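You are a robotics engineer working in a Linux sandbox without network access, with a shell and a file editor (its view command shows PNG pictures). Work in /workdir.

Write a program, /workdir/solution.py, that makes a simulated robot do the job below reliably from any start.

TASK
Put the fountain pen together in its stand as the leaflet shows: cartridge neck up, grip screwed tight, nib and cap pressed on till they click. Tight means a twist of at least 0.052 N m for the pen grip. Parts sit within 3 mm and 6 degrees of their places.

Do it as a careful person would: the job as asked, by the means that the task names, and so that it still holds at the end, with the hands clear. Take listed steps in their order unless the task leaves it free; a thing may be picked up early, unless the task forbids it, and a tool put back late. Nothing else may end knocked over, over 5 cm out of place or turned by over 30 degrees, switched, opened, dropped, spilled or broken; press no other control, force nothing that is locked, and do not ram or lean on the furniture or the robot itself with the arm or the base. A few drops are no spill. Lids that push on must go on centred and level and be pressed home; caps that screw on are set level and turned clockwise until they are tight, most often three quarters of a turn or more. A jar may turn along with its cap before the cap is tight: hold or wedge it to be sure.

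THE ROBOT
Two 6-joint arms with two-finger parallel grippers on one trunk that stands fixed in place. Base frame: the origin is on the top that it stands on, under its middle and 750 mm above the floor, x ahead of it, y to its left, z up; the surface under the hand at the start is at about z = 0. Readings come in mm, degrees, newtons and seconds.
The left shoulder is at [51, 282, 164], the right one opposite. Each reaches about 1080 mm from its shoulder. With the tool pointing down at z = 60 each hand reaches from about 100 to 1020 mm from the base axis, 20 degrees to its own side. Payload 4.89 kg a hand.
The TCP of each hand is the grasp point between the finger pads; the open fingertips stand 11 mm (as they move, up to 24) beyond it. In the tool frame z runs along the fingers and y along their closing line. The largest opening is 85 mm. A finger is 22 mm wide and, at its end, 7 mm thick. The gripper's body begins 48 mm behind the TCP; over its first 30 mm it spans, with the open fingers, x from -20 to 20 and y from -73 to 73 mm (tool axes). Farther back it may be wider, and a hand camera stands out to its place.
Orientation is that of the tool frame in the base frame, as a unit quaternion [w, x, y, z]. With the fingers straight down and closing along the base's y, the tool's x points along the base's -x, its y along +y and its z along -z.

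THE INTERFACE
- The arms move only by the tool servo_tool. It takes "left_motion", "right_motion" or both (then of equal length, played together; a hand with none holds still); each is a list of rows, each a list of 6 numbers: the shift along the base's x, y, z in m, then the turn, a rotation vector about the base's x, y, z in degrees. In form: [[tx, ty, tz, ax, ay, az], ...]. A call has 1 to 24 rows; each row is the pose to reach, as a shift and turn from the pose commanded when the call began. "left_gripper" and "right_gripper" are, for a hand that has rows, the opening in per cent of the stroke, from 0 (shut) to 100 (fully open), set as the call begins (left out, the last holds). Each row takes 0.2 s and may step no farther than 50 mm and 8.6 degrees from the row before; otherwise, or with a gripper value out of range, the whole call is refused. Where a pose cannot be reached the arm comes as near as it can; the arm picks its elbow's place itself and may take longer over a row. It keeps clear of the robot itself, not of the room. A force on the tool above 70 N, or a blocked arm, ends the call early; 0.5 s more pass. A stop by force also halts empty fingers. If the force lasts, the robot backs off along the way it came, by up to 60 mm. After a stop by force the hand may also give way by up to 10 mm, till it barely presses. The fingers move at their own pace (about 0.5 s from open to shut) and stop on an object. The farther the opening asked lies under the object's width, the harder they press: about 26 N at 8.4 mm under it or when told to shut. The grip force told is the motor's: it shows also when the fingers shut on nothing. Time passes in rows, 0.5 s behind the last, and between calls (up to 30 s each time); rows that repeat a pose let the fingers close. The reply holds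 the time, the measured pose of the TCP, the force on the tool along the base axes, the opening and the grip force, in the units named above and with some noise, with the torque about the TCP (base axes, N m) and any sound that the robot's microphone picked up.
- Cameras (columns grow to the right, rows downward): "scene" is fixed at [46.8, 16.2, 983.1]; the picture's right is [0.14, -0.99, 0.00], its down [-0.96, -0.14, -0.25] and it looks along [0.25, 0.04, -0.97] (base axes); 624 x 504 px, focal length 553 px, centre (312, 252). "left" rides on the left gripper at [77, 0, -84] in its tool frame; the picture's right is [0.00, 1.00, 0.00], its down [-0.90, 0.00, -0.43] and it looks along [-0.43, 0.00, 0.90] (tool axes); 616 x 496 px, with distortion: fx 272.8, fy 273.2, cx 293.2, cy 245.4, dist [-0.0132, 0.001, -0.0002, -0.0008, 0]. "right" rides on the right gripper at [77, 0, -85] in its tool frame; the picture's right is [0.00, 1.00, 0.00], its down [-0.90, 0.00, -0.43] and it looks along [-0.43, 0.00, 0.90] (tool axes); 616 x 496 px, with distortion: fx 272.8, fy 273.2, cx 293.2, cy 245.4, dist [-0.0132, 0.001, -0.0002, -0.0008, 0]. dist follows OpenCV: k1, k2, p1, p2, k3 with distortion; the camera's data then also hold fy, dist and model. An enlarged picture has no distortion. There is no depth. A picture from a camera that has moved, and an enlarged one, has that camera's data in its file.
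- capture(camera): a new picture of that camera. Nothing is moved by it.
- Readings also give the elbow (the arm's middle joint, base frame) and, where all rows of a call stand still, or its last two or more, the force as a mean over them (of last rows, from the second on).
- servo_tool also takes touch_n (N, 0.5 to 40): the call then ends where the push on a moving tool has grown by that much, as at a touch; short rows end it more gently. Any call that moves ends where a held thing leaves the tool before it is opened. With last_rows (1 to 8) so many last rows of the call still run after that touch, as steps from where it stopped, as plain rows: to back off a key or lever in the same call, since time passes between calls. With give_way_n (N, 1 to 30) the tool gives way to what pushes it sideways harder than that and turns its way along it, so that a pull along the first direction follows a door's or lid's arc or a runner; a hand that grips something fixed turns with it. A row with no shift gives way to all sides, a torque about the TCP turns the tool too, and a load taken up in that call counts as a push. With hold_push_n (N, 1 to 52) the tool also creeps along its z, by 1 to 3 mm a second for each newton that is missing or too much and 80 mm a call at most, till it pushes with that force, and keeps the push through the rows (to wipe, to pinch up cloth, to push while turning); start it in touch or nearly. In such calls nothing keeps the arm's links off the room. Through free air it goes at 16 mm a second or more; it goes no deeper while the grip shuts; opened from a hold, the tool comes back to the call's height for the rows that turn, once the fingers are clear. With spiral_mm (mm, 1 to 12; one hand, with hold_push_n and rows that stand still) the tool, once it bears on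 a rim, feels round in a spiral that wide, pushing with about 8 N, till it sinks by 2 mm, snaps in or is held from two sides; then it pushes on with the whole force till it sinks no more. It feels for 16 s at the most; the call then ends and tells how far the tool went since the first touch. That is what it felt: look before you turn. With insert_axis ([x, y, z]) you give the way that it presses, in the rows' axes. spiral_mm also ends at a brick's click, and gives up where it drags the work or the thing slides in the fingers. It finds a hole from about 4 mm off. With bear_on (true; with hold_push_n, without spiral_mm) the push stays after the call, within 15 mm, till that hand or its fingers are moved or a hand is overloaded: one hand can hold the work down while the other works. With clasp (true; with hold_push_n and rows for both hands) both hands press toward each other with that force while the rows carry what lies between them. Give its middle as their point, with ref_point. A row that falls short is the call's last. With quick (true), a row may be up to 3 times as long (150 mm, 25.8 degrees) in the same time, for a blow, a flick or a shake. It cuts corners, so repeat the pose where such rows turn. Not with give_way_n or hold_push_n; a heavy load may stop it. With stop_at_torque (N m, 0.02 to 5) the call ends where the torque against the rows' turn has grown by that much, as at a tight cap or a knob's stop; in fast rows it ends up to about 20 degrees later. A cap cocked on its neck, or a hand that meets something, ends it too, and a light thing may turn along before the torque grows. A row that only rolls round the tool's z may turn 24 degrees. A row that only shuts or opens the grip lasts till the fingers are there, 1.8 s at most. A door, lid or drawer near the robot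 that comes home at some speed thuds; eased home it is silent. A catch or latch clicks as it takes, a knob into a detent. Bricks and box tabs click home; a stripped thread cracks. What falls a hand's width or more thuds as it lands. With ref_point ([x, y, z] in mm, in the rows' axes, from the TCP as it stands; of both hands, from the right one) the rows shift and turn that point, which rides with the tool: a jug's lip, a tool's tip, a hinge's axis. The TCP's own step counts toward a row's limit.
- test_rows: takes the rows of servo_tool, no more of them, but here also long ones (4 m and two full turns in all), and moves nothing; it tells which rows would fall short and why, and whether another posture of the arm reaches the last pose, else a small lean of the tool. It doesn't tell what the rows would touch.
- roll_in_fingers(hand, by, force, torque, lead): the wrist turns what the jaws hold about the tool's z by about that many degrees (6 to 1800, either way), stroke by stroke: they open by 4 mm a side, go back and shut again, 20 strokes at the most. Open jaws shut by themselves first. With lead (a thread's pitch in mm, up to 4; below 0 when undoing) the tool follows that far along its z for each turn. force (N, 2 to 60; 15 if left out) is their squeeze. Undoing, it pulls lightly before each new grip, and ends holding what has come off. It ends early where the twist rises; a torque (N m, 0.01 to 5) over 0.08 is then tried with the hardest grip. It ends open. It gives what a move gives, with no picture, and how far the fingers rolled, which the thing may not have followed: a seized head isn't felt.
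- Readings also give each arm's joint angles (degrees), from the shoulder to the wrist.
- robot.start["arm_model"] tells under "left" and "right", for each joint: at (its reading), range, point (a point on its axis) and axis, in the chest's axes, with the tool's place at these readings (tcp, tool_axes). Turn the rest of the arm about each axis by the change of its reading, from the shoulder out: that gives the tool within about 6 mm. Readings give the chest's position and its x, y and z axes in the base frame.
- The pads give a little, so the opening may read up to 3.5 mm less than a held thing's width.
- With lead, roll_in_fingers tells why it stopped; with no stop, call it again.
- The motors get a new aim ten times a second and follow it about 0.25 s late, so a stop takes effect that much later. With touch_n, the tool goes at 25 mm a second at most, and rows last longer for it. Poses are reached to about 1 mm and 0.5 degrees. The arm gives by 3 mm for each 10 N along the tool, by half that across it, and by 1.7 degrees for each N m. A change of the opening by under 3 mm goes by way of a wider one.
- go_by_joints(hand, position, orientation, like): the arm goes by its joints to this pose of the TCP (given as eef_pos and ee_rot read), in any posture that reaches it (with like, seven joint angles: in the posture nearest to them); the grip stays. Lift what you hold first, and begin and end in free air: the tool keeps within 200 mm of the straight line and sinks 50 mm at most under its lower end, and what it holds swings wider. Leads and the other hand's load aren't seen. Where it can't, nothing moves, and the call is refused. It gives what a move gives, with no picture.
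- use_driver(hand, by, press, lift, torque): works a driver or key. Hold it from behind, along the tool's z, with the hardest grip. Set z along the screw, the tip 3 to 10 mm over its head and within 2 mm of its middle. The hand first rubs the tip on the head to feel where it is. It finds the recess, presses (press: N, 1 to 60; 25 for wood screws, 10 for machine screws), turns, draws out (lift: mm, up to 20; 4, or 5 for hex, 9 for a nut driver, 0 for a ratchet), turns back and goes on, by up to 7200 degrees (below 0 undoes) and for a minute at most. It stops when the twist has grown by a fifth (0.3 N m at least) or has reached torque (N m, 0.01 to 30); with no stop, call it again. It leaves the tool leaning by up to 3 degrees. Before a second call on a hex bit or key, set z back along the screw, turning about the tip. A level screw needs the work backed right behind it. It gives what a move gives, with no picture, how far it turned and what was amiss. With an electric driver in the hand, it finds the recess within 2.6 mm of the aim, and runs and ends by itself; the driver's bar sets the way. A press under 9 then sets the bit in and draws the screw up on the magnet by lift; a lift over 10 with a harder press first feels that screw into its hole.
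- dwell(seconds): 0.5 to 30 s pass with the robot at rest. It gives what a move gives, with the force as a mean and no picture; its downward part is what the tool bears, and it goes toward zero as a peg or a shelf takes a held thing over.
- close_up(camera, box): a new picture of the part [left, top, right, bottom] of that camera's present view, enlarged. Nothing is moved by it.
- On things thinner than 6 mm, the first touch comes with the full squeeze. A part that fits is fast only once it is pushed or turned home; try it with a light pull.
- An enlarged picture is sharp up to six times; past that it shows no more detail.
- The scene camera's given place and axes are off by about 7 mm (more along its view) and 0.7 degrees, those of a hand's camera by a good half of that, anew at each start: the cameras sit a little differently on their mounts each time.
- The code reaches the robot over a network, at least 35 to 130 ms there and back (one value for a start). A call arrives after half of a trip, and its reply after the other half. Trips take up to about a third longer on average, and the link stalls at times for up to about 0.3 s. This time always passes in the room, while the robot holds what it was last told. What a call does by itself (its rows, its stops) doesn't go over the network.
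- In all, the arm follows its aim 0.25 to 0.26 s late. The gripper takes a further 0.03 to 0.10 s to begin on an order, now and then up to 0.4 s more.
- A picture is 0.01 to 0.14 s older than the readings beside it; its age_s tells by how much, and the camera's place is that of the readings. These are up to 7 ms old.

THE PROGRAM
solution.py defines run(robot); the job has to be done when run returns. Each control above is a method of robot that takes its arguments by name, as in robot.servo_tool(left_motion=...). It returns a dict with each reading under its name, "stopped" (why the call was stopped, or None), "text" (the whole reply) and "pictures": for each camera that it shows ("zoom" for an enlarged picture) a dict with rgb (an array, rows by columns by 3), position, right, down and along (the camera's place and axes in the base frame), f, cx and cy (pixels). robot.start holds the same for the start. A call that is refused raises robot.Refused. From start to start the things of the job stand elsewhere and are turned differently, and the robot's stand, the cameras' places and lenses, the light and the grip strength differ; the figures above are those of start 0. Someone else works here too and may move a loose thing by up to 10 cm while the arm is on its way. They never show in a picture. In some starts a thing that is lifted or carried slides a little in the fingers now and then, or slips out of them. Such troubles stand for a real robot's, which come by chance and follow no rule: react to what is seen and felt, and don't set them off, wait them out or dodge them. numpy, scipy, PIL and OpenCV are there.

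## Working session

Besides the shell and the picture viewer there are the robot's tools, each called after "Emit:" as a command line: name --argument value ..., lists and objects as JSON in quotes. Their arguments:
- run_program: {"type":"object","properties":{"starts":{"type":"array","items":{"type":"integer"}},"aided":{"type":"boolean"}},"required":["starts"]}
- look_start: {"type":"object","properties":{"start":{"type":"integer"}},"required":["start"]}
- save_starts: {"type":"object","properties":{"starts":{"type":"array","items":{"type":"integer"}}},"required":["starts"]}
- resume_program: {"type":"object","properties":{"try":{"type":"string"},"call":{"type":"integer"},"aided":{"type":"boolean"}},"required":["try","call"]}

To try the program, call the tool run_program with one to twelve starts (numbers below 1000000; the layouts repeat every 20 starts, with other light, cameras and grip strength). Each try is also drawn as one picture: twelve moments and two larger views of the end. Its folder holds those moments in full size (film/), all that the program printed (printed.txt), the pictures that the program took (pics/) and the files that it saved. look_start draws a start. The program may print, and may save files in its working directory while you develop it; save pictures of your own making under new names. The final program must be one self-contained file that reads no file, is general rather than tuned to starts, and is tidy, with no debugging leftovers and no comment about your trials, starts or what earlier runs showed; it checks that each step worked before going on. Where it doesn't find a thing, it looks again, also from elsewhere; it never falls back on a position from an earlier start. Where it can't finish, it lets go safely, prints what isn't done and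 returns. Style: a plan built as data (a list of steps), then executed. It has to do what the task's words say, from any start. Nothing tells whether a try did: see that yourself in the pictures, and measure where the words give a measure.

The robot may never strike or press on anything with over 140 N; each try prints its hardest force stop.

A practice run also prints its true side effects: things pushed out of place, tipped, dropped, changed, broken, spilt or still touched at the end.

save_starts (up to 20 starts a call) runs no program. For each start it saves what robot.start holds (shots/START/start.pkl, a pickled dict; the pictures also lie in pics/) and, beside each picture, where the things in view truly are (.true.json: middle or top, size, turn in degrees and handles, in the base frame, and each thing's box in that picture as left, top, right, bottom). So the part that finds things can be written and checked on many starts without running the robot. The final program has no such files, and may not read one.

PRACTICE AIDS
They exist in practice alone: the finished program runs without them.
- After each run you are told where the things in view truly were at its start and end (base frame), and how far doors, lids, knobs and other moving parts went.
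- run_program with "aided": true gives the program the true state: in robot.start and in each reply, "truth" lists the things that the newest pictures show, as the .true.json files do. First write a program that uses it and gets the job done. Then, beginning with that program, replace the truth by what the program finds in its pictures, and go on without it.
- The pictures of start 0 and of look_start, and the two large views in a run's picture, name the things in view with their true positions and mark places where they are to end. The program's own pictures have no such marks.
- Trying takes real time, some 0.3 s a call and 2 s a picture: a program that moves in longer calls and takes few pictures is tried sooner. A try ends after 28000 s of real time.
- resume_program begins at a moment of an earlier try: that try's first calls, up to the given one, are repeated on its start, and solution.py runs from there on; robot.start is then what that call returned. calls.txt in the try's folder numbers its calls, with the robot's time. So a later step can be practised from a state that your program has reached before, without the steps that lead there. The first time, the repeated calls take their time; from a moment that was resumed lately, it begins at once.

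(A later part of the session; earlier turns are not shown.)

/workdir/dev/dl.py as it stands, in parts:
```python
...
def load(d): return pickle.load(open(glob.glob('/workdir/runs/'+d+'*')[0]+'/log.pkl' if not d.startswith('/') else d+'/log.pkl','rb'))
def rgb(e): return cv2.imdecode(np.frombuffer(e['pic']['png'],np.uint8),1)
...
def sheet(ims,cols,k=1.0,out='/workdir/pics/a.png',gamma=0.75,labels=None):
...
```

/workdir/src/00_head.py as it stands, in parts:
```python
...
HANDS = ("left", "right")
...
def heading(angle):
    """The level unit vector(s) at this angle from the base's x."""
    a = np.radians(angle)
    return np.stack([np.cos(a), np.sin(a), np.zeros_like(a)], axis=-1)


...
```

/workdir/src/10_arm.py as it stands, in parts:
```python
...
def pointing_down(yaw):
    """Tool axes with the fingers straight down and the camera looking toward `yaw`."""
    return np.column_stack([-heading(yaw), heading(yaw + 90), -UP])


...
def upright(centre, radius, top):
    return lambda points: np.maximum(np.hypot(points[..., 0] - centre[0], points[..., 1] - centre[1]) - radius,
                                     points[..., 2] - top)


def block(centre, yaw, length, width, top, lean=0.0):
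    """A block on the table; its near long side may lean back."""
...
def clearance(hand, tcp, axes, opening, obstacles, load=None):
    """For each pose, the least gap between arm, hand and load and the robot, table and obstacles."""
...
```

```bash
cd /workdir; cat src/20_view.py src/30_fit.py
```

```text
# ---------------------------------------------------------------- pictures

@dataclass
class Mount:
    """How a camera truly sits, against its given place: shift and turn in its own axes."""
    error: np.ndarray = field(default_factory=lambda: np.zeros(6))
    offset: np.ndarray = field(default_factory=lambda: np.zeros(3))  # of its given place from the TCP readings
    calibrated: bool = False


class View:
    """A picture without distortion, with the geometry to go between it and the room."""

    def __init__(self, picture, mount, pose=None):
        self.rgb, self.mount, self.pose = picture["rgb"], mount, pose
        self.f, self.centre = picture["f"], np.array([picture["cx"], picture["cy"]]) - 0.5
        self.given_place = np.array(picture["position"], float)
        self.given_axes = Rotation.from_matrix(
            np.column_stack([picture["right"], picture["down"], picture["along"]])).as_matrix()
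        self.size, self.fields = np.array(self.rgb.shape[1::-1]), {}

    def camera(self, error=None):
        error = self.mount.error if error is None else error
        return self.given_place - self.mount.offset + self.given_axes @ error[:3], self.given_axes @ turn(error[3:])

    @property
    def eye(self):
        return self.camera()[0]

    def project(self, points, error=None):
        place, axes = self.camera(error)
        local = (np.asarray(points, float) - place) @ axes
        return self.centre + self.f * local[..., :2] / np.maximum(local[..., 2:], 1.0)

    def rays(self, pixels):
        flat = (np.asarray(pixels, float) - self.centre) / self.f
        return np.concatenate([flat, np.ones_like(flat[..., :1])], axis=-1) @ self.camera()[1].T

    def at_height(self, pixels, z):
        rays = self.rays(pixels)
        return self.eye + rays * ((z - self.eye[2]) / np.minimum(rays[..., 2:], -1e-3))

    def shows(self, pixels, margin=2):
        return np.all((pixels >= margin) & (pixels <= self.size - 1 - margin), axis=-1)

    def pixels_per_mm(self, point):
        place, axes = self.camera()
        return self.f / max(float((point - place) @ axes[:, 2]), 1.0)


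# ---------------------------------------------------------------- fitting known shapes to edges

@dataclass(frozen=True, eq=False)
class Shape:
    """A round or hexagonal body on its own z axis, foot at z = 0."""
    profile: tuple          # (height, radius) from foot to top; for a hexagon, half the width over flats
    rims: tuple = ()        # (height, radius) of edges that run round it
    bores: tuple = ()       # (height, radius) of round openings
    flanks: tuple = ()      # height ranges whose outline stands out
    lines: tuple = ()       # straight edges, as pairs of points
    hexagon: bool = False

    @property
    def length(self):
        return self.profile[-1][0]

    def radius_at(self, height):
        return np.interp(height, *zip(*self.profile))

    def contains(self, points, skin=0.25):
        if self.hexagon:
            radius = np.abs(points @ heading(np.array([0.0, 60.0, 120.0])).T).max(-1)
        else:
            radius = np.hypot(points[..., 0], points[..., 1])
        z = points[..., 2]
        return (z > skin) & (z < self.length - skin) & (radius < self.radius_at(z) - skin)

    def contour(self, eye):
        """Points and directions of the edges seen from `eye`, all in the shape's own frame."""
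        points, directions, lines = [], [], list(self.lines)
        corners = heading(30.0 + 60 * np.arange(7)) / np.cos(np.pi / 6)
        for height, radius in self.bores + (() if self.hexagon else self.rims):
            angles = np.linspace(0, 360, int(14 + 4 * radius), endpoint=False)
            points.append(radius * heading(angles) + height * UP)
            directions.append(heading(angles + 90))
        if self.hexagon:
            lines += [(r * a + h * UP, r * b + h * UP) for h, r in self.rims for a, b in zip(corners, corners[1:])]
        for low, high in self.flanks:
            r0, r1 = self.radius_at(low), self.radius_at(high)
            if self.hexagon:
                sides = corners[:6]
            else:
                cosine = (r0 + (r1 - r0) / (high - low) * (eye[2] - low)) / max(np.hypot(*eye[:2]), 1e-6)
                spread = np.degrees(np.arccos(cosine)) if abs(cosine) < 0.9 else None
                sides = [] if spread is None else heading(bearing(eye) + np.array([spread, -spread]))
            lines += [(r0 * side + low * UP, r1 * side + high * UP) for side in sides]
        for start, end in np.array(lines, float):
            count = int(np.clip(np.linalg.norm(end - start) / 1.5, 6, 20))
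            points.append(start + np.linspace(0.1, 0.9, count)[:, None] * (end - start))
            directions.append(np.tile(unit(end - start), (count, 1)))
        points, directions = np.vstack(points), np.vstack(directions)
        seen = ~hidden_by(self.contains, points, eye)
        return points[seen], directions[seen]


def hidden_by(contains, points, eye):
    """Whether the way from each point to the eye leads through a body."""
    steps = np.r_[0:10:0.5, 10:90:1.5]
    return contains(points[:, None] + steps[:, None] * unit(eye - points)[:, None]).any(1)


@dataclass
class Fit:
    values: np.ndarray
    support: float          # the share of the contour that lies on edges in the pictures
    origin: np.ndarray
    axes: np.ndarray


EDGE = 0.012                # the least step in log colour per pixel that counts as an edge


def edge_field(view, blur):
    """The picture's colour gradients as a structure tensor (xx, xy, yy)."""
    if blur not in view.fields:
        rgb = view.rgb.astype(np.float32)
        level = np.log(cv2.GaussianBlur(rgb, (0, 0), blur) + 0.2 * float(np.median(rgb)) + 2)
        channels = level @ np.array([[0.33, 1.1, -0.9], [0.34, 0, 1.8], [0.33, -1.1, -0.9]], np.float32)
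        gy, gx = (g * (0.5 + blur) / 1.7 for g in np.gradient(channels, axis=(0, 1)))
        view.fields[blur] = np.dstack([(gx * gx).sum(2), (gx * gy).sum(2), (gy * gy).sum(2)])
    return view.fields[blur]


def sample(image, pixels):
    """An image's values at pixel places (an array with two leading dimensions); 0 outside it."""
    pixels = pixels.astype(np.float32)
    return np.concatenate([cv2.remap(image, part[..., 0], part[..., 1], cv2.INTER_LINEAR)
                           for part in np.array_split(pixels, 1 + len(pixels) // 30000)])


def edge_strength(view, blur, pixels, normals):
    """How much more the colour changes across the contour than along it."""
    xx, xy, yy = np.moveaxis(sample(edge_field(view, blur), pixels), -1, 0)
    nx, ny = normals[..., 0], normals[..., 1]
    across = xx * nx * nx + 2 * xy * nx * ny + yy * ny * ny
    return np.sqrt(np.maximum(across - 2 * (xx + yy - across), 0))


def visible_contour(view, shape, origin, axes, covers):
    """The contour's points in the shape's frame, with their pixels and normals in the picture."""
    local, directions = shape.contour((view.eye - origin) @ axes)
    points = origin + local @ axes.T
    pixels = view.project(points)
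    along = view.project(points + 0.2 * directions @ axes.T) - pixels
    keep = view.shows(pixels, 6) & (np.linalg.norm(along, axis=1) > 0.02 * view.pixels_per_mm(origin))
    for cover in covers:
        keep &= ~hidden_by(cover, points, view.eye)
    return local[keep], pixels[keep], unit(along[keep]) @ np.array([[0.0, 1], [-1, 0]])


def search(view, shape, placement, candidates, covers=(), cost=0.0):
    """Of the candidate values, those at which the shape's contour lies best on edges."""
    local, _, normals = visible_contour(view, shape, *placement(np.median(candidates, axis=0)), covers)
    if len(local) < 12:
        return np.median(candidates, axis=0)
    origins, axes = placement(candidates)
    pixels = view.project(origins[:, None] + np.einsum("nij,kj->nki", axes, local))
    strength = edge_strength(view, 2.2, pixels, normals)
    return candidates[np.argmax((strength / (strength + 2 * EDGE)).mean(1) - cost)]


def refine(views, shape, placement, start, spread, covers=(), reaches=(6, 3, 2), calibrate=False):
    """Moves the shape until its contour lies on the nearest edges.  `placement` turns values into an
    origin and axes; `spread` is how far each value may be expected to move.  With `calibrate` the
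    views' camera mount is fitted as well."""
    mount, count = views[0].mount, len(start)
    prior, spread = np.array(start, float), np.array(spread, float)
    if calibrate:
        prior, spread = np.r_[prior, mount.error], np.r_[spread, 4, 4, 4, 0.5, 0.5, 0.5]
    values, support = prior, 0.0
    for reach in reaches:
        found, total = [], 0
        for view in views:
            local, pixels, normals = visible_contour(view, shape, *placement(values[:count]), covers)
            if len(local) < 8:
                continue
            offsets = np.arange(-reach - 1, reach + 1.1, 0.25)
            strength = edge_strength(view, 1.2, pixels[:, None] + offsets[:, None] * normals[:, None], normals[:, None])
            best = np.argmax(strength * np.exp(-0.5 * (offsets / reach) ** 2) * peaks(strength), axis=1)
            good = (best > 0) & (strength[np.arange(len(best)), best] > EDGE)
            found.append((view, local[good], (pixels + offsets[best, None] * normals)[good], normals[good]))
            total += len(local)

        def misses(trial):
            origin, axes = placement(trial[:count])
            return np.concatenate([np.zeros(0)] + [
                np.sum((v.project(origin + p @ axes.T, trial[count:] if calibrate else None) - at) * n, 1)
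                for v, p, at, n in found])

        if len(misses(values)) < 10:
            return Fit(values[:count], 0.0, *placement(values[:count]))
        for _ in range(3):
            weights = 1 / np.sqrt(1 + (misses(values) / (0.35 * reach)) ** 2)
            values = least_squares(lambda trial: np.r_[weights * misses(trial), 2 * (trial - prior) / spread],
                                   values, x_scale=spread, method="lm", max_nfev=40).x
        if calibrate:
            mount.error = values[count:]
        support = float(np.sum(abs(misses(values)) < 1.6)) / total
    return Fit(values[:count], support, *placement(values[:count]))


def peaks(profiles):
    """Marks the local maxima along each row."""
    marks = np.zeros(profiles.shape, bool)
    marks[:, 1:-1] = (profiles[:, 1:-1] >= profiles[:, :-2]) & (profiles[:, 1:-1] > profiles[:, 2:])
    return marks


def grid(*ranges):
    return np.stack(np.meshgrid(*ranges, indexing="ij"), axis=-1).reshape(-1, len(ranges))


def around(middle, reach, step):
    return middle + step * np.arange(-round(reach / step), round(reach / step) + 1)


def standing(z):
    """The placement of an upright thing with its foot at height z, from (x, y, yaw)."""
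    def placement(values):
        x, y, yaw = np.moveaxis(np.asarray(values, float), -1, 0)
        up = np.broadcast_to(UP, heading(yaw).shape)
        return np.stack([x, y, z + 0 * x], axis=-1), np.stack([heading(yaw), heading(yaw + 90), up], axis=-1)
    return placement
```

```bash
cd /workdir; cat src/50_robot.py dev/build.sh dev/wrap.py dev/dl.py dev/e7.py
```

```text
# ---------------------------------------------------------------- moving, feeling, looking

class Link:
    """The robot's controls, with the newest readings and the sounds heard."""

    def __init__(self, robot):
        self.robot, self.readings, self.sounds = robot, dict(robot.start), []

    def call(self, control, **arguments):
        try:
            reply = getattr(self.robot, control)(**arguments)
        except self.robot.Refused as refusal:
            raise Trouble(f"{control} was refused: {refusal}") from refusal
        self.readings.update({name: value for name, value in reply.items() if name != "pictures"})
        self.sounds += [line for line in reply["text"].splitlines() if line.startswith("heard")]
        return reply

    def picture(self, camera, box):
        return self.call("close_up", camera=camera, box=[float(edge) for edge in box])["pictures"]["zoom"]


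class Arm:
    """One arm with its gripper and hand camera."""

    def __init__(self, link, hand):
        self.link, self.hand, self.mount = link, hand, Mount()
        lens = link.robot.start["pictures"][hand]
        self.f, self.centre, self.size = lens["f"], np.array([lens["cx"], lens["cy"]]), np.array(lens["rgb"].shape[1::-1])

    def reading(self, name):
        return np.array(self.link.readings[f"{self.hand}_{name}"], float)

    @property
    def tcp(self):
        return self.reading("eef_pos")

    @property
    def axes(self):
        w, x, y, z = self.reading("ee_rot")
        return Rotation.from_quat([x, y, z, w]).as_matrix()

    @property
    def pose(self):
        return self.tcp, self.axes

    @property
    def opening(self):
        return float(self.reading("gripper_width"))

    def rows_to(self, places, axes):
        tcp, now = self.pose
        return [[*map(float, (place - tcp) / 1000), *map(float, turn_between(now, r))] for place, r in zip(places, axes)]

    def play(self, rows, opening=None, **options):
        """Runs rows; tells why they were stopped, if they were."""
        if opening is not None:
            options[f"{self.hand}_gripper"] = float(np.clip(opening / 0.85, 0, 100))
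        return self.link.call("servo_tool", **{f"{self.hand}_motion": rows}, **options)["stopped"]

    def follow(self, way, step=40.0, opening=None):
        """Goes through these poses on straight ways."""
        legs = [sweep(self.hand, a, b, step) for a, b in zip([self.pose] + way, way)]
        places, axes = (np.concatenate([leg[k][1:] for leg in legs]) for k in (0, 1))
        for first in range(0, len(places), 23):
            rows = self.rows_to(places[first:first + 23], axes[first:first + 23])
            stopped = self.play(rows + rows[-1:], opening)
            if stopped or np.linalg.norm(self.tcp - places[first + len(rows) - 1]) > 8:
                raise Trouble(f"the {self.hand} arm did not get where it was sent ({stopped or 'it fell short'})")

    def shift(self, by, step=40.0, **options):
        """Moves by a vector without turning; tells why it was stopped, if it was."""
        count = int(np.clip(np.ceil(np.linalg.norm(by) / step), 1, 24))
        return self.play([[*map(float, np.asarray(by) * (i + 1) / count / 1000), 0.0, 0.0, 0.0]
                          for i in range(count)], **options)

    def settle(self, tcp, axes, tolerance=0.35):
        """Corrects the pose by small steps until the readings are at it."""
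        for attempt in range(9):
            error = tcp - self.tcp
            if np.hypot(*error[:2]) < tolerance + 0.05 * max(attempt - 3, 0) and abs(error[2]) < 0.8:
                return
            row = self.rows_to([self.tcp + 0.8 * error], [axes])[0]
            self.play([row])

    def set_opening(self, opening):
        self.play([[0.0] * 6] * 3, opening)

    def reaches(self, poses):
        """Whether the robot itself finds these poses, one after the other, in reach."""
        rows = self.rows_to(*zip(*poses))
        return "fall short" not in self.link.call("test_rows", **{f"{self.hand}_motion": rows})["text"]

    def look(self, point=None, radius=None):
        """A picture of what lies within `radius` of `point`, or of the camera's whole field."""
        box = [0, 0, *self.size]
        if point is not None:
            tcp, axes = self.pose
            local = (point - tcp - axes @ CAMERA_PLACE) @ axes @ CAMERA_AXES - self.mount.error[:3]
            depth = max(local[2], 20.0)
            half = self.size / self.size[1] * np.clip(self.f * radius / depth, self.size[1] / 12, self.size[1] / 2)
            middle = np.clip(self.centre + self.f * local[:2] / depth, half, self.size - half)
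            box = [*(middle - half), *(middle + half)]
        return View(self.link.picture(self.hand, box), self.mount, self.pose)

#!/bin/bash
# build.sh final | dev [extra files]
cd /workdir
if [ "$1" = final ]; then cat src/*.py > solution.py; else shift; cat src/*.py "$@" dev/wrap.py > solution.py; fi
python3 -m py_compile solution.py && wc -l solution.py

# ---- development wrapper (not part of the final program)
import pickle as _pk, time as _time, traceback as _tb
_LOG=[]; _NOTE=['']
class _Rec:
    def __init__(s,r): s._r=r; s.start=r.start; s.Refused=r.Refused; s.last=dict(r.start); s.n=0
    def __getattr__(s,name):
        def f(**kw):
            rep=getattr(s._r,name)(**kw); s.n+=1
            s.last.update({k:v for k,v in rep.items() if k!='pictures'})
            fr=[x.name for x in _tb.extract_stack()[:-1] if x.filename.endswith('solution.py') or x.filename=='<string>']
            e=dict(n=s.n,call=name,kw=kw,stack=fr,note=_NOTE[0],rep={k:v for k,v in rep.items() if k!='pictures'},
                   pose={h:(s.last[h+'_eef_pos'],s.last[h+'_ee_rot'],s.last[h+'_gripper_width']) for h in HANDS},t=s.last['time_s'])
            if rep.get('pictures'):
                pic=dict(list(rep['pictures'].values())[0]); pic['png']=cv2.imencode('.png',pic.pop('rgb'))[1].tobytes(); e['pic']=pic
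                if 'arms' in _DEV and kw.get('camera') in HANDS:
                    m=_DEV['arms'][kw['camera']].mount; e['mount']=(m.error.copy(),m.offset.copy())
            _LOG.append(e); return rep
        return f
_DEV={}
_run=run
def run(robot):
    r=_Rec(robot); _DEV['robot']=r
    try: _run(r)
    finally: _pk.dump(_LOG,open('log.pkl','wb'))
import pickle,glob,sys,os
for _f in sorted(glob.glob('/workdir/src/*.py')): exec(compile(open(_f).read(),_f,'exec'))
from PIL import Image
def load(d): return pickle.load(open(glob.glob('/workdir/runs/'+d+'*')[0]+'/log.pkl' if not d.startswith('/') else d+'/log.pkl','rb'))
def rgb(e): return cv2.imdecode(np.frombuffer(e['pic']['png'],np.uint8),1)
def q2R(q): return Rotation.from_quat([q[1],q[2],q[3],q[0]]).as_matrix()
def view(e,mount=None):
    pic=dict(e['pic']); pic['rgb']=rgb(e); c=e['kw']['camera']
    if mount is None: mount=Mount(*e['mount']) if 'mount' in e else Mount()
    pose=(np.array(e['pose'][c][0]),q2R(e['pose'][c][1])) if c in HANDS else None
    return View(pic,mount,pose)
def truth(e): return {t['name'].split()[-1]:t for t in e['rep'].get('truth',[])}
def sheet(ims,cols,k=1.0,out='/workdir/pics/a.png',gamma=0.75,labels=None):
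    o=[]
    h=max(i.shape[0] for i in ims); w=max(i.shape[1] for i in ims)
    for n,a in enumerate(ims):
        b=np.zeros((h,w,3),np.uint8); b[:a.shape[0],:a.shape[1]]=a
        b=cv2.resize(b,None,fx=k,fy=k,interpolation=cv2.INTER_AREA); b=(255*(b/255.)**gamma).astype(np.uint8)
        if labels: cv2.putText(b,str(labels[n]),(3,13),0,.45,(255,255,0),1)
        o.append(b)
    o+=[o[0]*0]*(-len(o)%cols)
    Image.fromarray(np.vstack([np.hstack(o[j:j+cols]) for j in range(0,len(o),cols)])).save(out)
def parked(hand,swing,reach):
    side=SIDE[hand]; tcp=shoulder_of(hand)*[1,1,0]+reach*heading(side*swing)-WRIST_OFFSET*heading(side*(swing+90))+430*UP
    return tcp,tool_axes(hand,tcp,-UP,np.array(0.))
def run(robot):
    link=Link(robot); arms={h:Arm(link,h) for h in HANDS}; _DEV['arms']=arms
    lean=turn([0,25.5,0])@pointing_down(0)
    order=sorted(HANDS,key=lambda h:-SIDE[h]*arms[h].tcp[1])
    for h in order:
        a=arms[h]; a.follow([(np.r_[a.tcp[:2],max(350,a.tcp[2])],a.axes)])
    for h in order:
        a=arms[h]; a.follow([(np.array([300,SIDE[h]*170,350.]),pointing_down(0))])
    for h in HANDS:
        a=arms[h]; a.follow([(np.array([300,SIDE[h]*140,320.]),lean)])
    _NOTE[0]='survey'
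    for h in HANDS: arms[h].look()
    sc=robot.start['pictures']['scene']['rgb'].shape
    link.picture('scene',[0,0,sc[1],sc[0]])
    _NOTE[0]='park'
    for h in HANDS:
        a=arms[h]; a.follow([parked(h,s,r) for s,r in [(0,330),(30,330),(60,330),(90,430),(120,500)]]); print(a.tcp,a.reading('joint angles'))
    link.picture('scene',[0,0,sc[1],sc[0]])
```

```bash
cd /workdir; cat dev/lib0.py dev/e6.py dev/t_dim.py; cat shots/3/*scene*.true.json 2>/dev/null | head -60; ls shots/3 shots/3/pics; nproc; free -g
```

```text
import numpy as np, pickle, time
from scipy.spatial.transform import Rotation as Rot
from PIL import Image
def q2R(q): return Rot.from_quat([q[1],q[2],q[3],q[0]]).as_matrix()
def R2q(R):
    x,y,z,w=Rot.from_matrix(R).as_quat(); return [float(w),float(x),float(y),float(z)]
DOWN=np.diag([-1.,1.,-1.])
def Rz(a): return Rot.from_euler('z',a,degrees=True).as_matrix()
def Ry(a): return Rot.from_euler('y',a,degrees=True).as_matrix()
def Rx(a): return Rot.from_euler('x',a,degrees=True).as_matrix()
class B:
    def __init__(s,robot):
        s.r=robot; s.last=robot.start; s.n=0
        s.cmd={h:[np.array(s.last[h+'_eef_pos'],float),q2R(s.last[h+'_ee_rot'])] for h in('left','right')}
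    def pose(s,h): return np.array(s.last[h+'_eef_pos'],float),q2R(s.last[h+'_ee_rot'])
    def rows(s,h,p,R,step=40,astep=8):
        p0,R0=s.cmd[h]
        d=np.asarray(p,float)-p0; rv=Rot.from_matrix(R@R0.T).as_rotvec(degrees=True)
        n=int(max(1,np.ceil(np.linalg.norm(d)/step),np.ceil(np.linalg.norm(rv)/astep)))
        return d,rv,n
    def go(s,h,p,R=None,step=40,astep=8,grip=None,hold=0,v=False,**kw):
        if R is None: R=s.cmd[h][1]
        while True:
            d,rv,n=s.rows(h,p,R,step,astep)
            m=min(n,24-hold)
            rows=[list(map(float,np.r_[d/1000*(i+1)/n,rv*(i+1)/n])) for i in range(m)]
            rows+= [rows[-1]]*hold
            a={h+'_motion':rows}; a.update(kw)
            if grip is not None: a[h+'_gripper']=grip
            s.last=s.r.servo_tool(**a)
            p0,R0=s.cmd[h]
            s.cmd[h]=[p0+d*m/n,Rot.from_rotvec(rv*m/n,degrees=True).as_matrix()@R0]
            pm,Rm=s.pose(h)
            if v: print(s.last['text'])
            if s.last['stopped'] or np.linalg.norm(pm-s.cmd[h][0])>3:
                s.cmd[h]=[pm,Rm]; return s.last
            if m==n: return s.last
    def show(s,h,tag=''):
        l=s.last
        print(tag,'t',l['time_s'],l[h+'_eef_pos'],l[h+'_ee_rot'],'F',l[h+'_contact_force'],'T',l[h+'_wrist_torque'],'w',l[h+'_gripper_width'],l[h+'_finger_force'],'q',l[h+'_joint angles'],l['stopped'], [x for x in l['text'].split('\n') if not x.startswith(('left_','right_','chest','time_s'))])
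    def cap(s,c,name=None,box=None):
        r=s.r.capture(camera=c) if box is None else s.r.close_up(camera=c,box=[float(b) for b in box])
        pic=r['pictures'].get('zoom') if box is not None else r['pictures'][c]
        if name:
            Image.fromarray(pic['rgb']).save(name+'.png'); pickle.dump(r,open(name+'.pkl','wb'))
        return pic
def project(pic,P):
    P=np.atleast_2d(P)-pic['position']
    z=P@pic['along']; return np.c_[pic['cx']+pic['f']*(P@pic['right'])/z,pic['cy']+pic['f']*(P@pic['down'])/z]
def boxat(pic,P,half):
    u,v=project(pic,P)[0]; H,W=pic['rgb'].shape[:2]
    hv=half*H/W
    u=np.clip(u,half,W-half); v=np.clip(v,hv,H-hv)
    return [u-half,v-hv,u+half,v+hv]
CAM=np.array([77.,0,-84]); 
def aim(P,yaw,dist,pitch=0):
    """tool pose (down, turned by yaw) whose camera sees P, pitch degrees off vertical toward the fingers"""
    R=Rz(yaw)@DOWN
    d=np.array([-np.sin(np.radians(pitch)),0,np.cos(np.radians(pitch))])
    return np.asarray(P,float)-R@(CAM+dist*d),R
def zoom(b,h,P,mm,name,store):
    p,R=b.pose(h); c=p+R@CAM
    pic=dict(position=c,right=R@[0,1,0],down=R@[-.902,0,-.431],along=R@[-.431,0,.902],f=272.8,cx=293.2,cy=245.4,rgb=np.zeros((496,616,1)))
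    half=min(300,max(50,mm*272.8/((np.asarray(P)-c)@pic['along'])))
    z=b.cap(h,None,boxat(pic,P,half))
    store.append(dict(name=name,hand=h,pic=z,p=p,R=R,q=b.last[h+'_joint angles']))
def settle(b,h,p,R=None,tol=.3,n=6):
    p=np.asarray(p,float); b.go(h,p,R,hold=1)
    for i in range(n):
        e=p-b.pose(h)[0]
        if np.linalg.norm(e[:2])<tol and abs(e[2])<.8: break
        b.go(h,b.cmd[h][0]+e*.8)
    print('   settle',i,np.round(p-b.pose(h)[0],2))
def brief(b,h,tag):
    l=b.last
    print(tag,'t',l['time_s'],l[h+'_eef_pos'],'F',l[h+'_contact_force'],'T',l[h+'_wrist_torque'],'w',l[h+'_gripper_width'],l[h+'_finger_force'], [x[:260] for x in l['text'].split('\n') if not x.startswith(('left_','right_','chest','time_s')) and 'joints allow' not in x])
def truth(b,h):
    r=b.r.capture(camera=h)
    print('   truth',[(t['name'],t['centre'],t['yaw'],t['tilt'],t['foot_top_z']) for t in r.get('truth',[]) if 'leaf' not in t['name'] and 'rack' not in t['name'] and np.hypot(t['centre'][0]-b.pose(h)[0][0],t['centre'][1]-b.pose(h)[0][1])<30])
def turn(b,h,deg,rows=3,hold=4,**kw):
    r=[[0,0,0,0,0,-deg*(i+1)/rows] for i in range(rows)]; r+=[r[-1]]*hold
    b.last=b.r.servo_tool(**{h+'_motion':r},**kw)
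def yawof(b,h):
    R=b.pose(h)[1]; return round(np.degrees(np.arctan2(-R[1,0],-R[0,0])),1)
def tr(b,h):
    r=b.r.capture(camera=h)
    print('    ',[(t['name'][4:],t['yaw'],t['tilt'],t['foot_top_z']) for t in r['truth'] if t['name'] in('pen stand','pen grip','pen barrel')])
def run(robot):
    b=B(robot); S=[]; h='left'
    b.go('right',[400,-300,400]); b.go('right',[350,-700,450],Rz(-40)@DOWN)
    b.go(h,[499,256,340]); b.go(h,[300,100,340])
    rack=lambda s:np.array([261.4,-82])+s*np.array([np.cos(np.radians(-92)),np.sin(np.radians(-92))])
    st=np.array([244.5,181.9])
    def pick(name,xy,z,bottom,opening):
        R=Rz(-2)@DOWN
        b.go(h,[*xy,150],R,grip=opening); settle(b,h,[*xy,z+35]); zoom(b,h,[*xy,z-20],40,name+'_hover',S)
        settle(b,h,[*xy,z]); brief(b,h,name+' at'); zoom(b,h,[*xy,z-20],40,name+'_at',S)
        b.go(h,b.cmd[h][0],grip=0,hold=4); brief(b,h,name+' shut'); zoom(b,h,[*xy,z-20],40,name+'_shut',S)
        b.go(h,b.cmd[h][0]+[0,0,20],step=5); brief(b,h,name+' lift')
        b.go(h,[*xy,z-bottom+140],step=25); brief(b,h,name+' up'); truth(b,h)
        b.go(h,[*st,z-bottom+140],Rz(-8)@DOWN); zoom(b,h,b.pose(h)[0]-[0,0,(z-bottom)/2+5],40,name+'_held',S)
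    def creep(name,n,dz,limit):
        for i in range(n):
            b.go(h,b.cmd[h][0]+[0,0,-dz],hold=2); brief(b,h,name+' down')
            if abs(b.last[h+'_contact_force'][2])>limit: break
    def leave(name,z,opening):
        b.go(h,b.cmd[h][0],grip=opening,hold=3); brief(b,h,name+' open'); b.go(h,[*st,z]); b.go(h,b.cmd[h][0],hold=1); truth(b,h); zoom(b,h,[*st,z-60],40,name+'_done',S)
    try:
        pick('barrel',rack(-90),74,5,38)
        settle(b,h,[*st,69+33]); zoom(b,h,[*st,35],30,'barrel_over',S)
        b.go(h,b.cmd[h][0]+[0,0,-35],step=4,touch_n=5); brief(b,h,'barrel touch'); truth(b,h)
        leave('barrel',130,38)
        pick('cart',rack(45),88,5,25)
        settle(b,h,[*st,83+76]); zoom(b,h,[*st,75],30,'cart_over',S)
        b.go(h,[*st,100],step=4,touch_n=4); brief(b,h,'cart touch'); truth(b,h)
        leave('cart',140,25)
        pick('grip',[337,194],41,0,38)
        settle(b,h,[*st,41+86]); zoom(b,h,[*st,85],30,'grip_over',S)
        b.go(h,[*st,100],step=2,touch_n=4); brief(b,h,'grip touch'); truth(b,h); zoom(b,h,[*st,75],30,'grip_touch',S)
        for rep in range(5):
            for i in range(4 if rep==0 else 7):
                turn(b,h,45,hold_push_n=4,stop_at_torque=0.09); brief(b,h,f'yaw {yawof(b,h)}')
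                if b.last['stopped']: break
            tr(b,h)
            if b.last['stopped']: break
            b.last=robot.servo_tool(left_motion=[[0]*6]*3,left_gripper=28)
            turn(b,h,-315,rows=14,hold=1); b.last=robot.servo_tool(left_motion=[[0]*6]*3,left_gripper=0); brief(b,h,'regrip')
        b.last=robot.dwell(seconds=2); brief(b,h,'dwell')
        for i in range(4):
            turn(b,h,2,rows=1,hold=6); brief(b,h,f'more yaw {yawof(b,h)}'); tr(b,h)
        b.last=robot.servo_tool(left_motion=[[0]*6]*3,left_gripper=38)
        b.cmd[h]=list(b.pose(h)); b.go(h,[*st,150]); y=yawof(b,h); q6=b.last['left_joint angles'][6]
        turn(b,h,q6-18,rows=14,hold=1); b.cmd[h]=list(b.pose(h)); b.go(h,[*st,150],Rz(-8)@DOWN); zoom(b,h,[*st,80],30,'grip_done',S); truth(b,h)
        pick('nib',rack(90),45.5,8,25)
        settle(b,h,[*st,37.5+103]); zoom(b,h,[*st,103],30,'nib_over',S)
        b.go(h,[*st,120],step=1,touch_n=3); brief(b,h,'nib touch'); truth(b,h)
        creep('nib',14,1,30); truth(b,h); zoom(b,h,[*st,103],30,'nib_touch',S)
        leave('nib',175,30)
        pick('cap',rack(0),80,20,40)
        settle(b,h,[*st,60+132]); zoom(b,h,[*st,125],35,'cap_over',S)
        b.go(h,[*st,125],step=3,touch_n=3); brief(b,h,'cap touch'); truth(b,h)
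        creep('cap',14,1,30); truth(b,h); zoom(b,h,[*st,90],35,'cap_touch',S)
        leave('cap',190,40)
    finally:
        pickle.dump(S,open('S.pkl','wb'))
exec(open('/workdir/dev/dl.py').read())
import time
S=pickle.load(open('runs/004_start0/S.pkl','rb')); S7=pickle.load(open('runs/007_start0/S.pkl','rb'))
M={h:Mount() for h in HANDS}
def V(s): return View(s['pic'],M[s['hand']],(s['p'],s['R']))
for h in HANDS: M[h].offset=np.mean([s['pic']['position']-s['p']-s['R']@CAMERA_PLACE for s in S if s['hand']==h],0)
STAND=Shape(((0,42),(30,42)),rims=((30,42),),hexagon=True)
vs=[V(s) for s in S if s['name']=='stand']; t=time.time()
f=refine(vs,STAND,standing(0),[245,182,-38],[5,5,5],reaches=(30,12,5,3,2),calibrate=True); print(f.values,f.support,M['left'],time.time()-t)
c=[(115,30,20),(-115,30,20),(-115,-30,20),(115,-30,20)]
RACK=Shape(((0,0),(20,0)),lines=tuple(zip(c,c[1:]+c[:1])),bores=((20,5.3),)[:0])
vs=[V(s) for s in S if s['name']=='rack']
f=refine(vs,RACK,standing(0),[261,-82,-92],[5,5,5],reaches=(20,12,5,3,2),calibrate=True); print(f.values,f.support,M['right'])
pickle.dump({h:(m.error,m.offset) for h,m in M.items()},open('dev/m0.pkl','wb'))
def rect(v,xy,z0,z1,k=10,half=11):
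    side=unit(np.cross(UP,v.eye-np.r_[xy,0]))
    uu,zz=np.meshgrid(np.arange(-half,half,1/k),np.arange(z1,z0,-1/k))
    m=v.project(np.r_[xy,0]+uu[...,None]*side+zz[...,None]*UP).astype(np.float32); r=cv2.remap(v.rgb,m[...,0],m[...,1],cv2.INTER_CUBIC)
    r=(255*(r/255.)**.6).astype(np.uint8)
    for z in range(int(z0)+1,int(z1)):
        y=int((z1-z)*k); cv2.line(r,(0,y),(14 if z%5==0 else 6,y),(255,255,0),1); cv2.line(r,(r.shape[1]-(14 if z%5==0 else 6),y),(r.shape[1],y),(255,255,0),1)
        if z%10==0: cv2.putText(r,str(z),(14,y+4),0,.4,(255,255,0),1)
    for u in range(-half+1,half): cv2.line(r,(int((u+half)*k),0),(int((u+half)*k),14 if u%5==0 else 6),(255,255,0),1)
    return r
D={s['name']:V(s) for s in S+S7}
slot=lambda d:(f.origin+d*f.axes[:,0])[:2]
ims=[rect(D['side_barrel'],slot(-90),5,88),rect(D['side_cap'],slot(0),5,88),rect(D['side_cart'],slot(45),5,88),rect(D['side_nib'],slot(90),12,53,20,8),rect(D['grip_at'],[337,194],-10,45,15,11),rect(D['nib_held'],D['nib_held'].pose[0][:2],D['nib_held'].pose[0][2]-37-8,D['nib_held'].pose[0][2]-37+46,15,8)]
H=max(i.shape[0] for i in ims); Image.fromarray(np.hstack([np.pad(i,((0,H-i.shape[0]),(0,3),(0,0))) for i in ims])).save('pics/a.png')
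shots/3:
pics
start.pkl

shots/3/pics:
000_left.json
000_left.png
000_left.true.json
000_right.json
000_right.png
000_right.true.json
000_scene.json
000_scene.png
000_scene.true.json
2
               total        used        free      shared  buff/cache   available
Mem:               3           0           3           0           0           3
Swap:              0           0           0
```

View /workdir/start0/pics/000_scene.png

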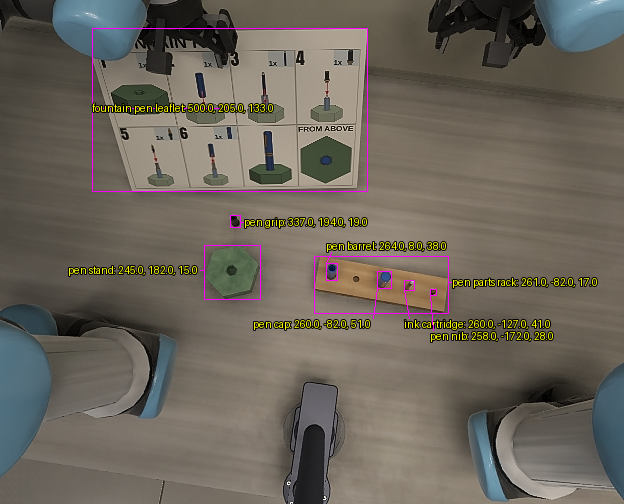

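```bash
cd /workdir; cat > dev/t_s.py <<'E'
exec(open('/workdir/dev/dl.py').read())
ims=[];lab=[]
for k in (20,21,22,23,24,25):
    L=load(f'009_start{k}')
    P=[e for e in L if 'pic' in e]
    for e in P[:2]: ims.append(rgb(e)); lab.append(f"{k} {e['kw']['camera']}")
    if k==20:
        print([ (e['kw'],rgb(e).shape) for e in P]); 
        for t in P[0]['rep']['truth']: print(t)
sheet(ims,4,0.7,labels=lab,gamma=1)
E
python3 dev/t_s.py
```

```text
[({'camera': 'left', 'box': [0.0, 0.0, 616.0, 496.0]}, (500, 616, 3)), ({'camera': 'right', 'box': [0.0, 0.0, 616.0, 496.0]}, (500, 616, 3)), ({'camera': 'scene', 'box': [0.0, 0.0, 624.0, 504.0]}, (504, 624, 3))]
{'name': 'pen stand', 'centre': [245.0, 182.0, 15.0], 'size': [84.0, 97.0, 30.0], 'yaw': -38.0, 'tilt': 0, 'foot_top_z': [0.0, 30.0]}
{'name': 'pen barrel', 'centre': [264.0, 8.0, 38.0], 'size': [15.0, 17.0, 66.0], 'yaw': -92.0, 'tilt': 0, 'foot_top_z': [5.0, 71.0]}
{'name': 'ink cartridge', 'centre': [260.0, -127.0, 41.0], 'size': [7.0, 7.0, 72.0], 'yaw': -92.0, 'tilt': 0, 'foot_top_z': [5.0, 77.0]}
{'name': 'pen grip', 'centre': [337.0, 194.0, 19.0], 'size': [15.0, 15.0, 37.0], 'yaw': -5.0, 'tilt': 0, 'foot_top_z': [0.0, 37.0]}
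{'name': 'pen nib', 'centre': [258.0, -172.0, 28.0], 'size': [9.0, 9.0, 40.0], 'yaw': -92.0, 'tilt': 0, 'foot_top_z': [8.0, 48.0]}
{'name': 'pen cap', 'centre': [260.0, -82.0, 51.0], 'size': [17.0, 19.0, 61.0], 'yaw': -92.0, 'tilt': 0, 'foot_top_z': [20.0, 81.0]}
{'name': 'fountain pen leaflet', 'centre': [500.0, 205.0, 133.0], 'size': [420.0, 193.0, 265.0], 'yaw': -81.0, 'tilt': 0, 'foot_top_z': [0.0, 265.0]}
{'name': 'pen parts rack', 'centre': [261.0, -82.0, 17.0], 'size': [230.0, 60.0, 34.0], 'yaw': -92.0, 'tilt': 0, 'foot_top_z': [0.0, 34.0]}
```

View /workdir/pics/a.png

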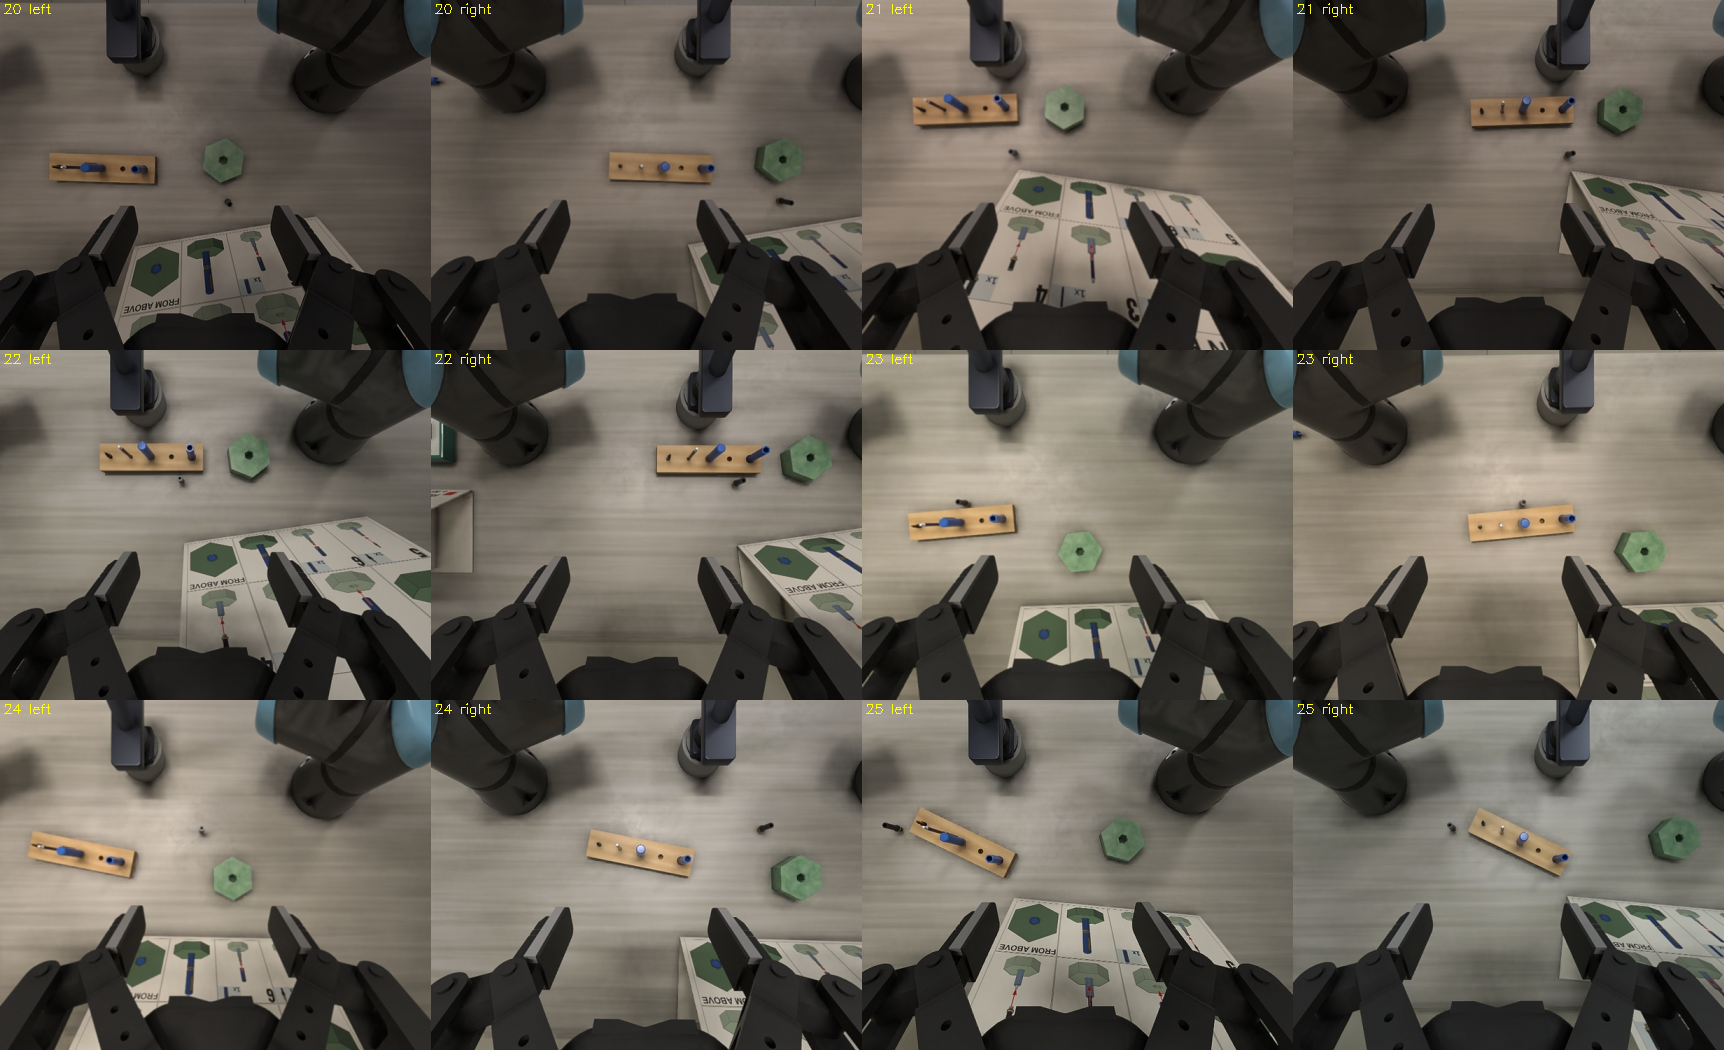

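```bash
cd /workdir; cat > dev/lay.py <<'E'
import json,glob
def layout(k):
    T={}
    for f in glob.glob(f'/workdir/shots/{k}/pics/*.true.json'):
        d=json.load(open(f))
        for t in (d if isinstance(d,list) else d.get('things',[])): T[t['name'].split()[-1]]=t
    return T
E
cat > dev/t_ch.py <<'E'
exec(open('/workdir/dev/dl.py').read()); exec(open('/workdir/dev/lay.py').read())
for k in range(20):
    T=layout(k)
    if len(T)<8: print(k,'missing',set(T)); 
    if not all(n in T for n in('stand','rack','leaflet')): continue
    c=lambda n:np.array(T[n]['centre'],float)
    rk=c('rack'); ry=T['rack']['yaw']
    P={n:rk+s*heading(ry) for n,s in dict(barrel=-90,cap=0,cartridge=45,nib=90).items()}
    if 'grip' in T: P['grip']=c('grip')
    H=dict(barrel=(9,71,74,74),cartridge=(4,77,90,98),grip=(7.5,37,41,106),nib=(4.5,48,45.5,127),cap=(11,81,80,135))
    base=[block(c('leaflet'),T['leaflet']['yaw'],420,193,265,27),block(rk,ry,230,60,20),upright(c('stand'),48,30)]
    left=dict(P); out=[]
    for n in ('barrel','cartridge','grip','nib','cap'):
        if n not in P: continue
        del left[n]
        obs=base+[upright(p,*H[m][:2]) for m,p in left.items()]
        s=n[:4]+':'
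        for h in HANDS:
            yaws=np.arange(-180,180,10.); R=np.array([pointing_down(y) for y in yaws])
            g=np.minimum.reduce([clearance(h,np.tile(np.r_[P[n][:2],H[n][2]+dz],(36,1)),R,30,obs) for dz in(0,60)])
            p=np.minimum.reduce([clearance(h,np.tile(np.r_[c('stand')[:2],H[n][3]+dz],(36,1)),R,30,obs) for dz in(0,70)])
            s+='%3d/%3d(%2d/%2d)'%(g.max(),p.max(),(g>min(g.max()-1,8)).sum()*(g.max()>0),(p>8).sum())
        out.append(s)
    print('%2d'%k,' '.join(out), [T[n]['tilt'] for n in T if T[n]['tilt']])
E
python3 dev/t_ch.py
```

```text
 0 barr: 32/ 22(34/34) 32/ 22(35/35) cart: 26/ 46(20/34) 26/ 46(21/35) grip: 27/ 54(35/34) 27/ 54(34/35) nib:  3/ 75(35/34)  3/ 75(34/35) cap: 38/ 83(34/34) 38/ 83(35/35) []
 1 barr: 21/ 22(20/35) 21/ 22(20/35) cart: 26/ 46(21/35) 26/ 46(21/35) grip: 27/ 54(29/35) 27/ 54(28/35) nib:  3/ 75(35/35)  3/ 70(35/35) cap: 38/ 83(35/35) 38/ 72(34/35) []
 2 barr: 32/ 22(34/24) 32/ 22(35/35) cart: 17/ 38(14/22) 17/ 46(16/35) grip:  9/ 40( 2/25)  9/ 54( 2/35) nib:  3/ 47(30/27)  3/ 75(31/35) cap: 34/ 50(24/28) 34/ 83(22/35) []
 3 barr: 32/ 22(35/35) 32/ 22(35/34) cart: 24/ 46(18/35) 24/ 46(20/34) grip:  0/ 54( 4/35)  0/ 54( 4/34) nib:  3/ 75(35/35)  3/ 75(34/34) cap: 38/ 83(34/35) 38/ 83(35/34) []
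4 missing {'leaflet', 'stand', 'barrel', 'cartridge', 'cap', 'grip'}
5 missing {'rack', 'leaflet', 'stand', 'barrel', 'cap'}
 5 barr: 32/ 22(35/27) 32/ 22(35/35) cart: 25/ 46(19/28) 25/ 46(19/35) nib:  3/ 62(35/32)  3/ 75(35/35) cap: 38/ 65(35/35) 38/ 83(34/35) []
6 missing {'rack', 'leaflet', 'stand', 'barrel', 'cartridge', 'cap', 'grip'}
 6 barr: 25/ 22(22/28) 25/ 22(21/34) cart: 25/ 46(19/30) 25/ 46(19/34) grip: 20/ 54(24/30) 20/ 54(22/34) nib:  3/ 74(35/34)  3/ 73(35/34) cap: 38/ 77(34/34) 38/ 74(34/34) []
7 missing {'leaflet', 'stand', 'barrel', 'cartridge', 'nib', 'cap', 'grip'}
8 missing {'leaflet', 'stand', 'barrel', 'cartridge', 'nib', 'cap'}
9 missing {'rack', 'leaflet', 'stand', 'barrel', 'cap', 'grip'}
 9 barr: 32/ 22(34/34) 32/ 22(34/35) cart: 26/ 46(20/34) 26/ 37(20/35) grip: 27/ 54(35/34) 27/ 38(35/35) nib:  3/ 75(35/34)  3/ 40(34/35) cap: 38/ 83(35/34) 38/ 41(35/35) []
10 missing {'rack', 'leaflet', 'stand', 'barrel', 'cartridge', 'cap', 'grip'}
10 barr: 32/ 22(34/35) 32/ 22(34/34) cart: 25/ 46(21/35) 25/ 46(22/34) grip: 27/ 54(26/35) 27/ 54(25/34) nib:  3/ 75(35/35)  3/ 75(34/34) cap: 38/ 83(35/35) 38/ 83(34/34) []
11 barr: 32/ 22(34/34) 32/ 22(35/35) cart: 25/ 46(21/34) 25/ 46(22/35) grip: 27/ 54(34/34) 17/ 48(34/35) nib:  3/ 75(35/34)-99/ 52( 0/35) cap: 38/ 81(34/34) 38/ 53(34/35) []
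12 missing {'rack', 'leaflet', 'stand', 'barrel', 'cap', 'grip'}
12 barr: 32/ 22(34/34) 32/ 22(35/35) cart: 25/ 46(18/34) 25/ 46(19/35) grip: 27/ 54(34/34)-99/ 54( 0/35) nib:  3/ 75(34/34)  3/ 75(34/35) cap: 38/ 83(35/34) 38/ 83(35/35) []
13 missing {'rack', 'leaflet', 'stand', 'barrel', 'cartridge', 'cap'}
13 barr: 32/ 22(34/29) 32/ 22(34/34) cart: 26/ 46(20/30) 26/ 46(21/34) nib:  3/ 73(34/35)  3/ 75(34/34) cap: 38/ 76(35/35) 38/ 83(35/34) []
14 barr: 32/ -2(35/ 0) 32/ 22(35/35) cart: 25/  2(19/ 0) 25/ 46(19/35) grip: 27/  5(34/ 0) 27/ 54(34/35) nib:  3/ 14(34/ 4)  3/ 75(35/35) cap: 38/ 18(35/ 4) 38/ 83(34/35) []
15 missing {'rack', 'leaflet', 'stand', 'barrel', 'cap'}
15 barr: 19/ 22(13/35) 19/ 22(13/35) cart: 26/ 46(21/35) 26/ 46(21/35) nib:  3/ 75(35/35)  3/ 75(34/35) cap: 38/ 83(35/35) 38/ 78(34/35) []
16 missing {'rack', 'leaflet', 'stand', 'barrel', 'cap', 'grip'}
16 barr: 32/ 22(34/35) 32/ 22(35/34) cart: 24/ 46(19/35) 24/ 46(20/34) grip: 17/ 54(21/35) 17/ 54(22/34) nib:  3/ 75(35/35)  3/ 75(35/34) cap: 38/ 83(34/35) 38/ 83(34/34) []
17 missing {'leaflet', 'stand', 'barrel', 'cartridge', 'nib', 'cap'}
18 missing {'rack', 'leaflet', 'stand', 'barrel', 'cap', 'grip'}
18 barr: 32/ 18(35/ 8) 32/ 22(35/35) cart: 26/ 22(21/ 7) 26/ 46(21/35) grip: 14/ 24(16/ 8) 14/ 54(16/35) nib:  3/ 32(34/ 9)  3/ 75(34/35) cap: 38/ 36(35/13) 38/ 83(34/35) []
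19 barr: 32/ 22(34/35) 32/ 22(35/34) cart: 25/ 46(21/35) 22/ 46(18/34) grip: 12/ 54( 8/35) 12/ 54(10/34) nib:  3/ 62(35/35)-99/ 62( 0/34) cap: 38/ 64(35/35) 38/ 64(35/34) []
```

```bash
cd /workdir; cat > dev/t_s.py <<'E'
exec(open('/workdir/dev/dl.py').read())
S=pickle.load(open('runs/007_start0/S.pkl','rb')); D={s['name']:s for s in S}
names=[f'{p}_{w}' for p in('barrel','cart','grip','nib','cap') for w in('hover','shut','over','done')]
sheet([D[n]['pic']['rgb'] for n in names],4,0.62,labels=names)
E
python3 dev/t_s.py
```

```text
(no output)
```

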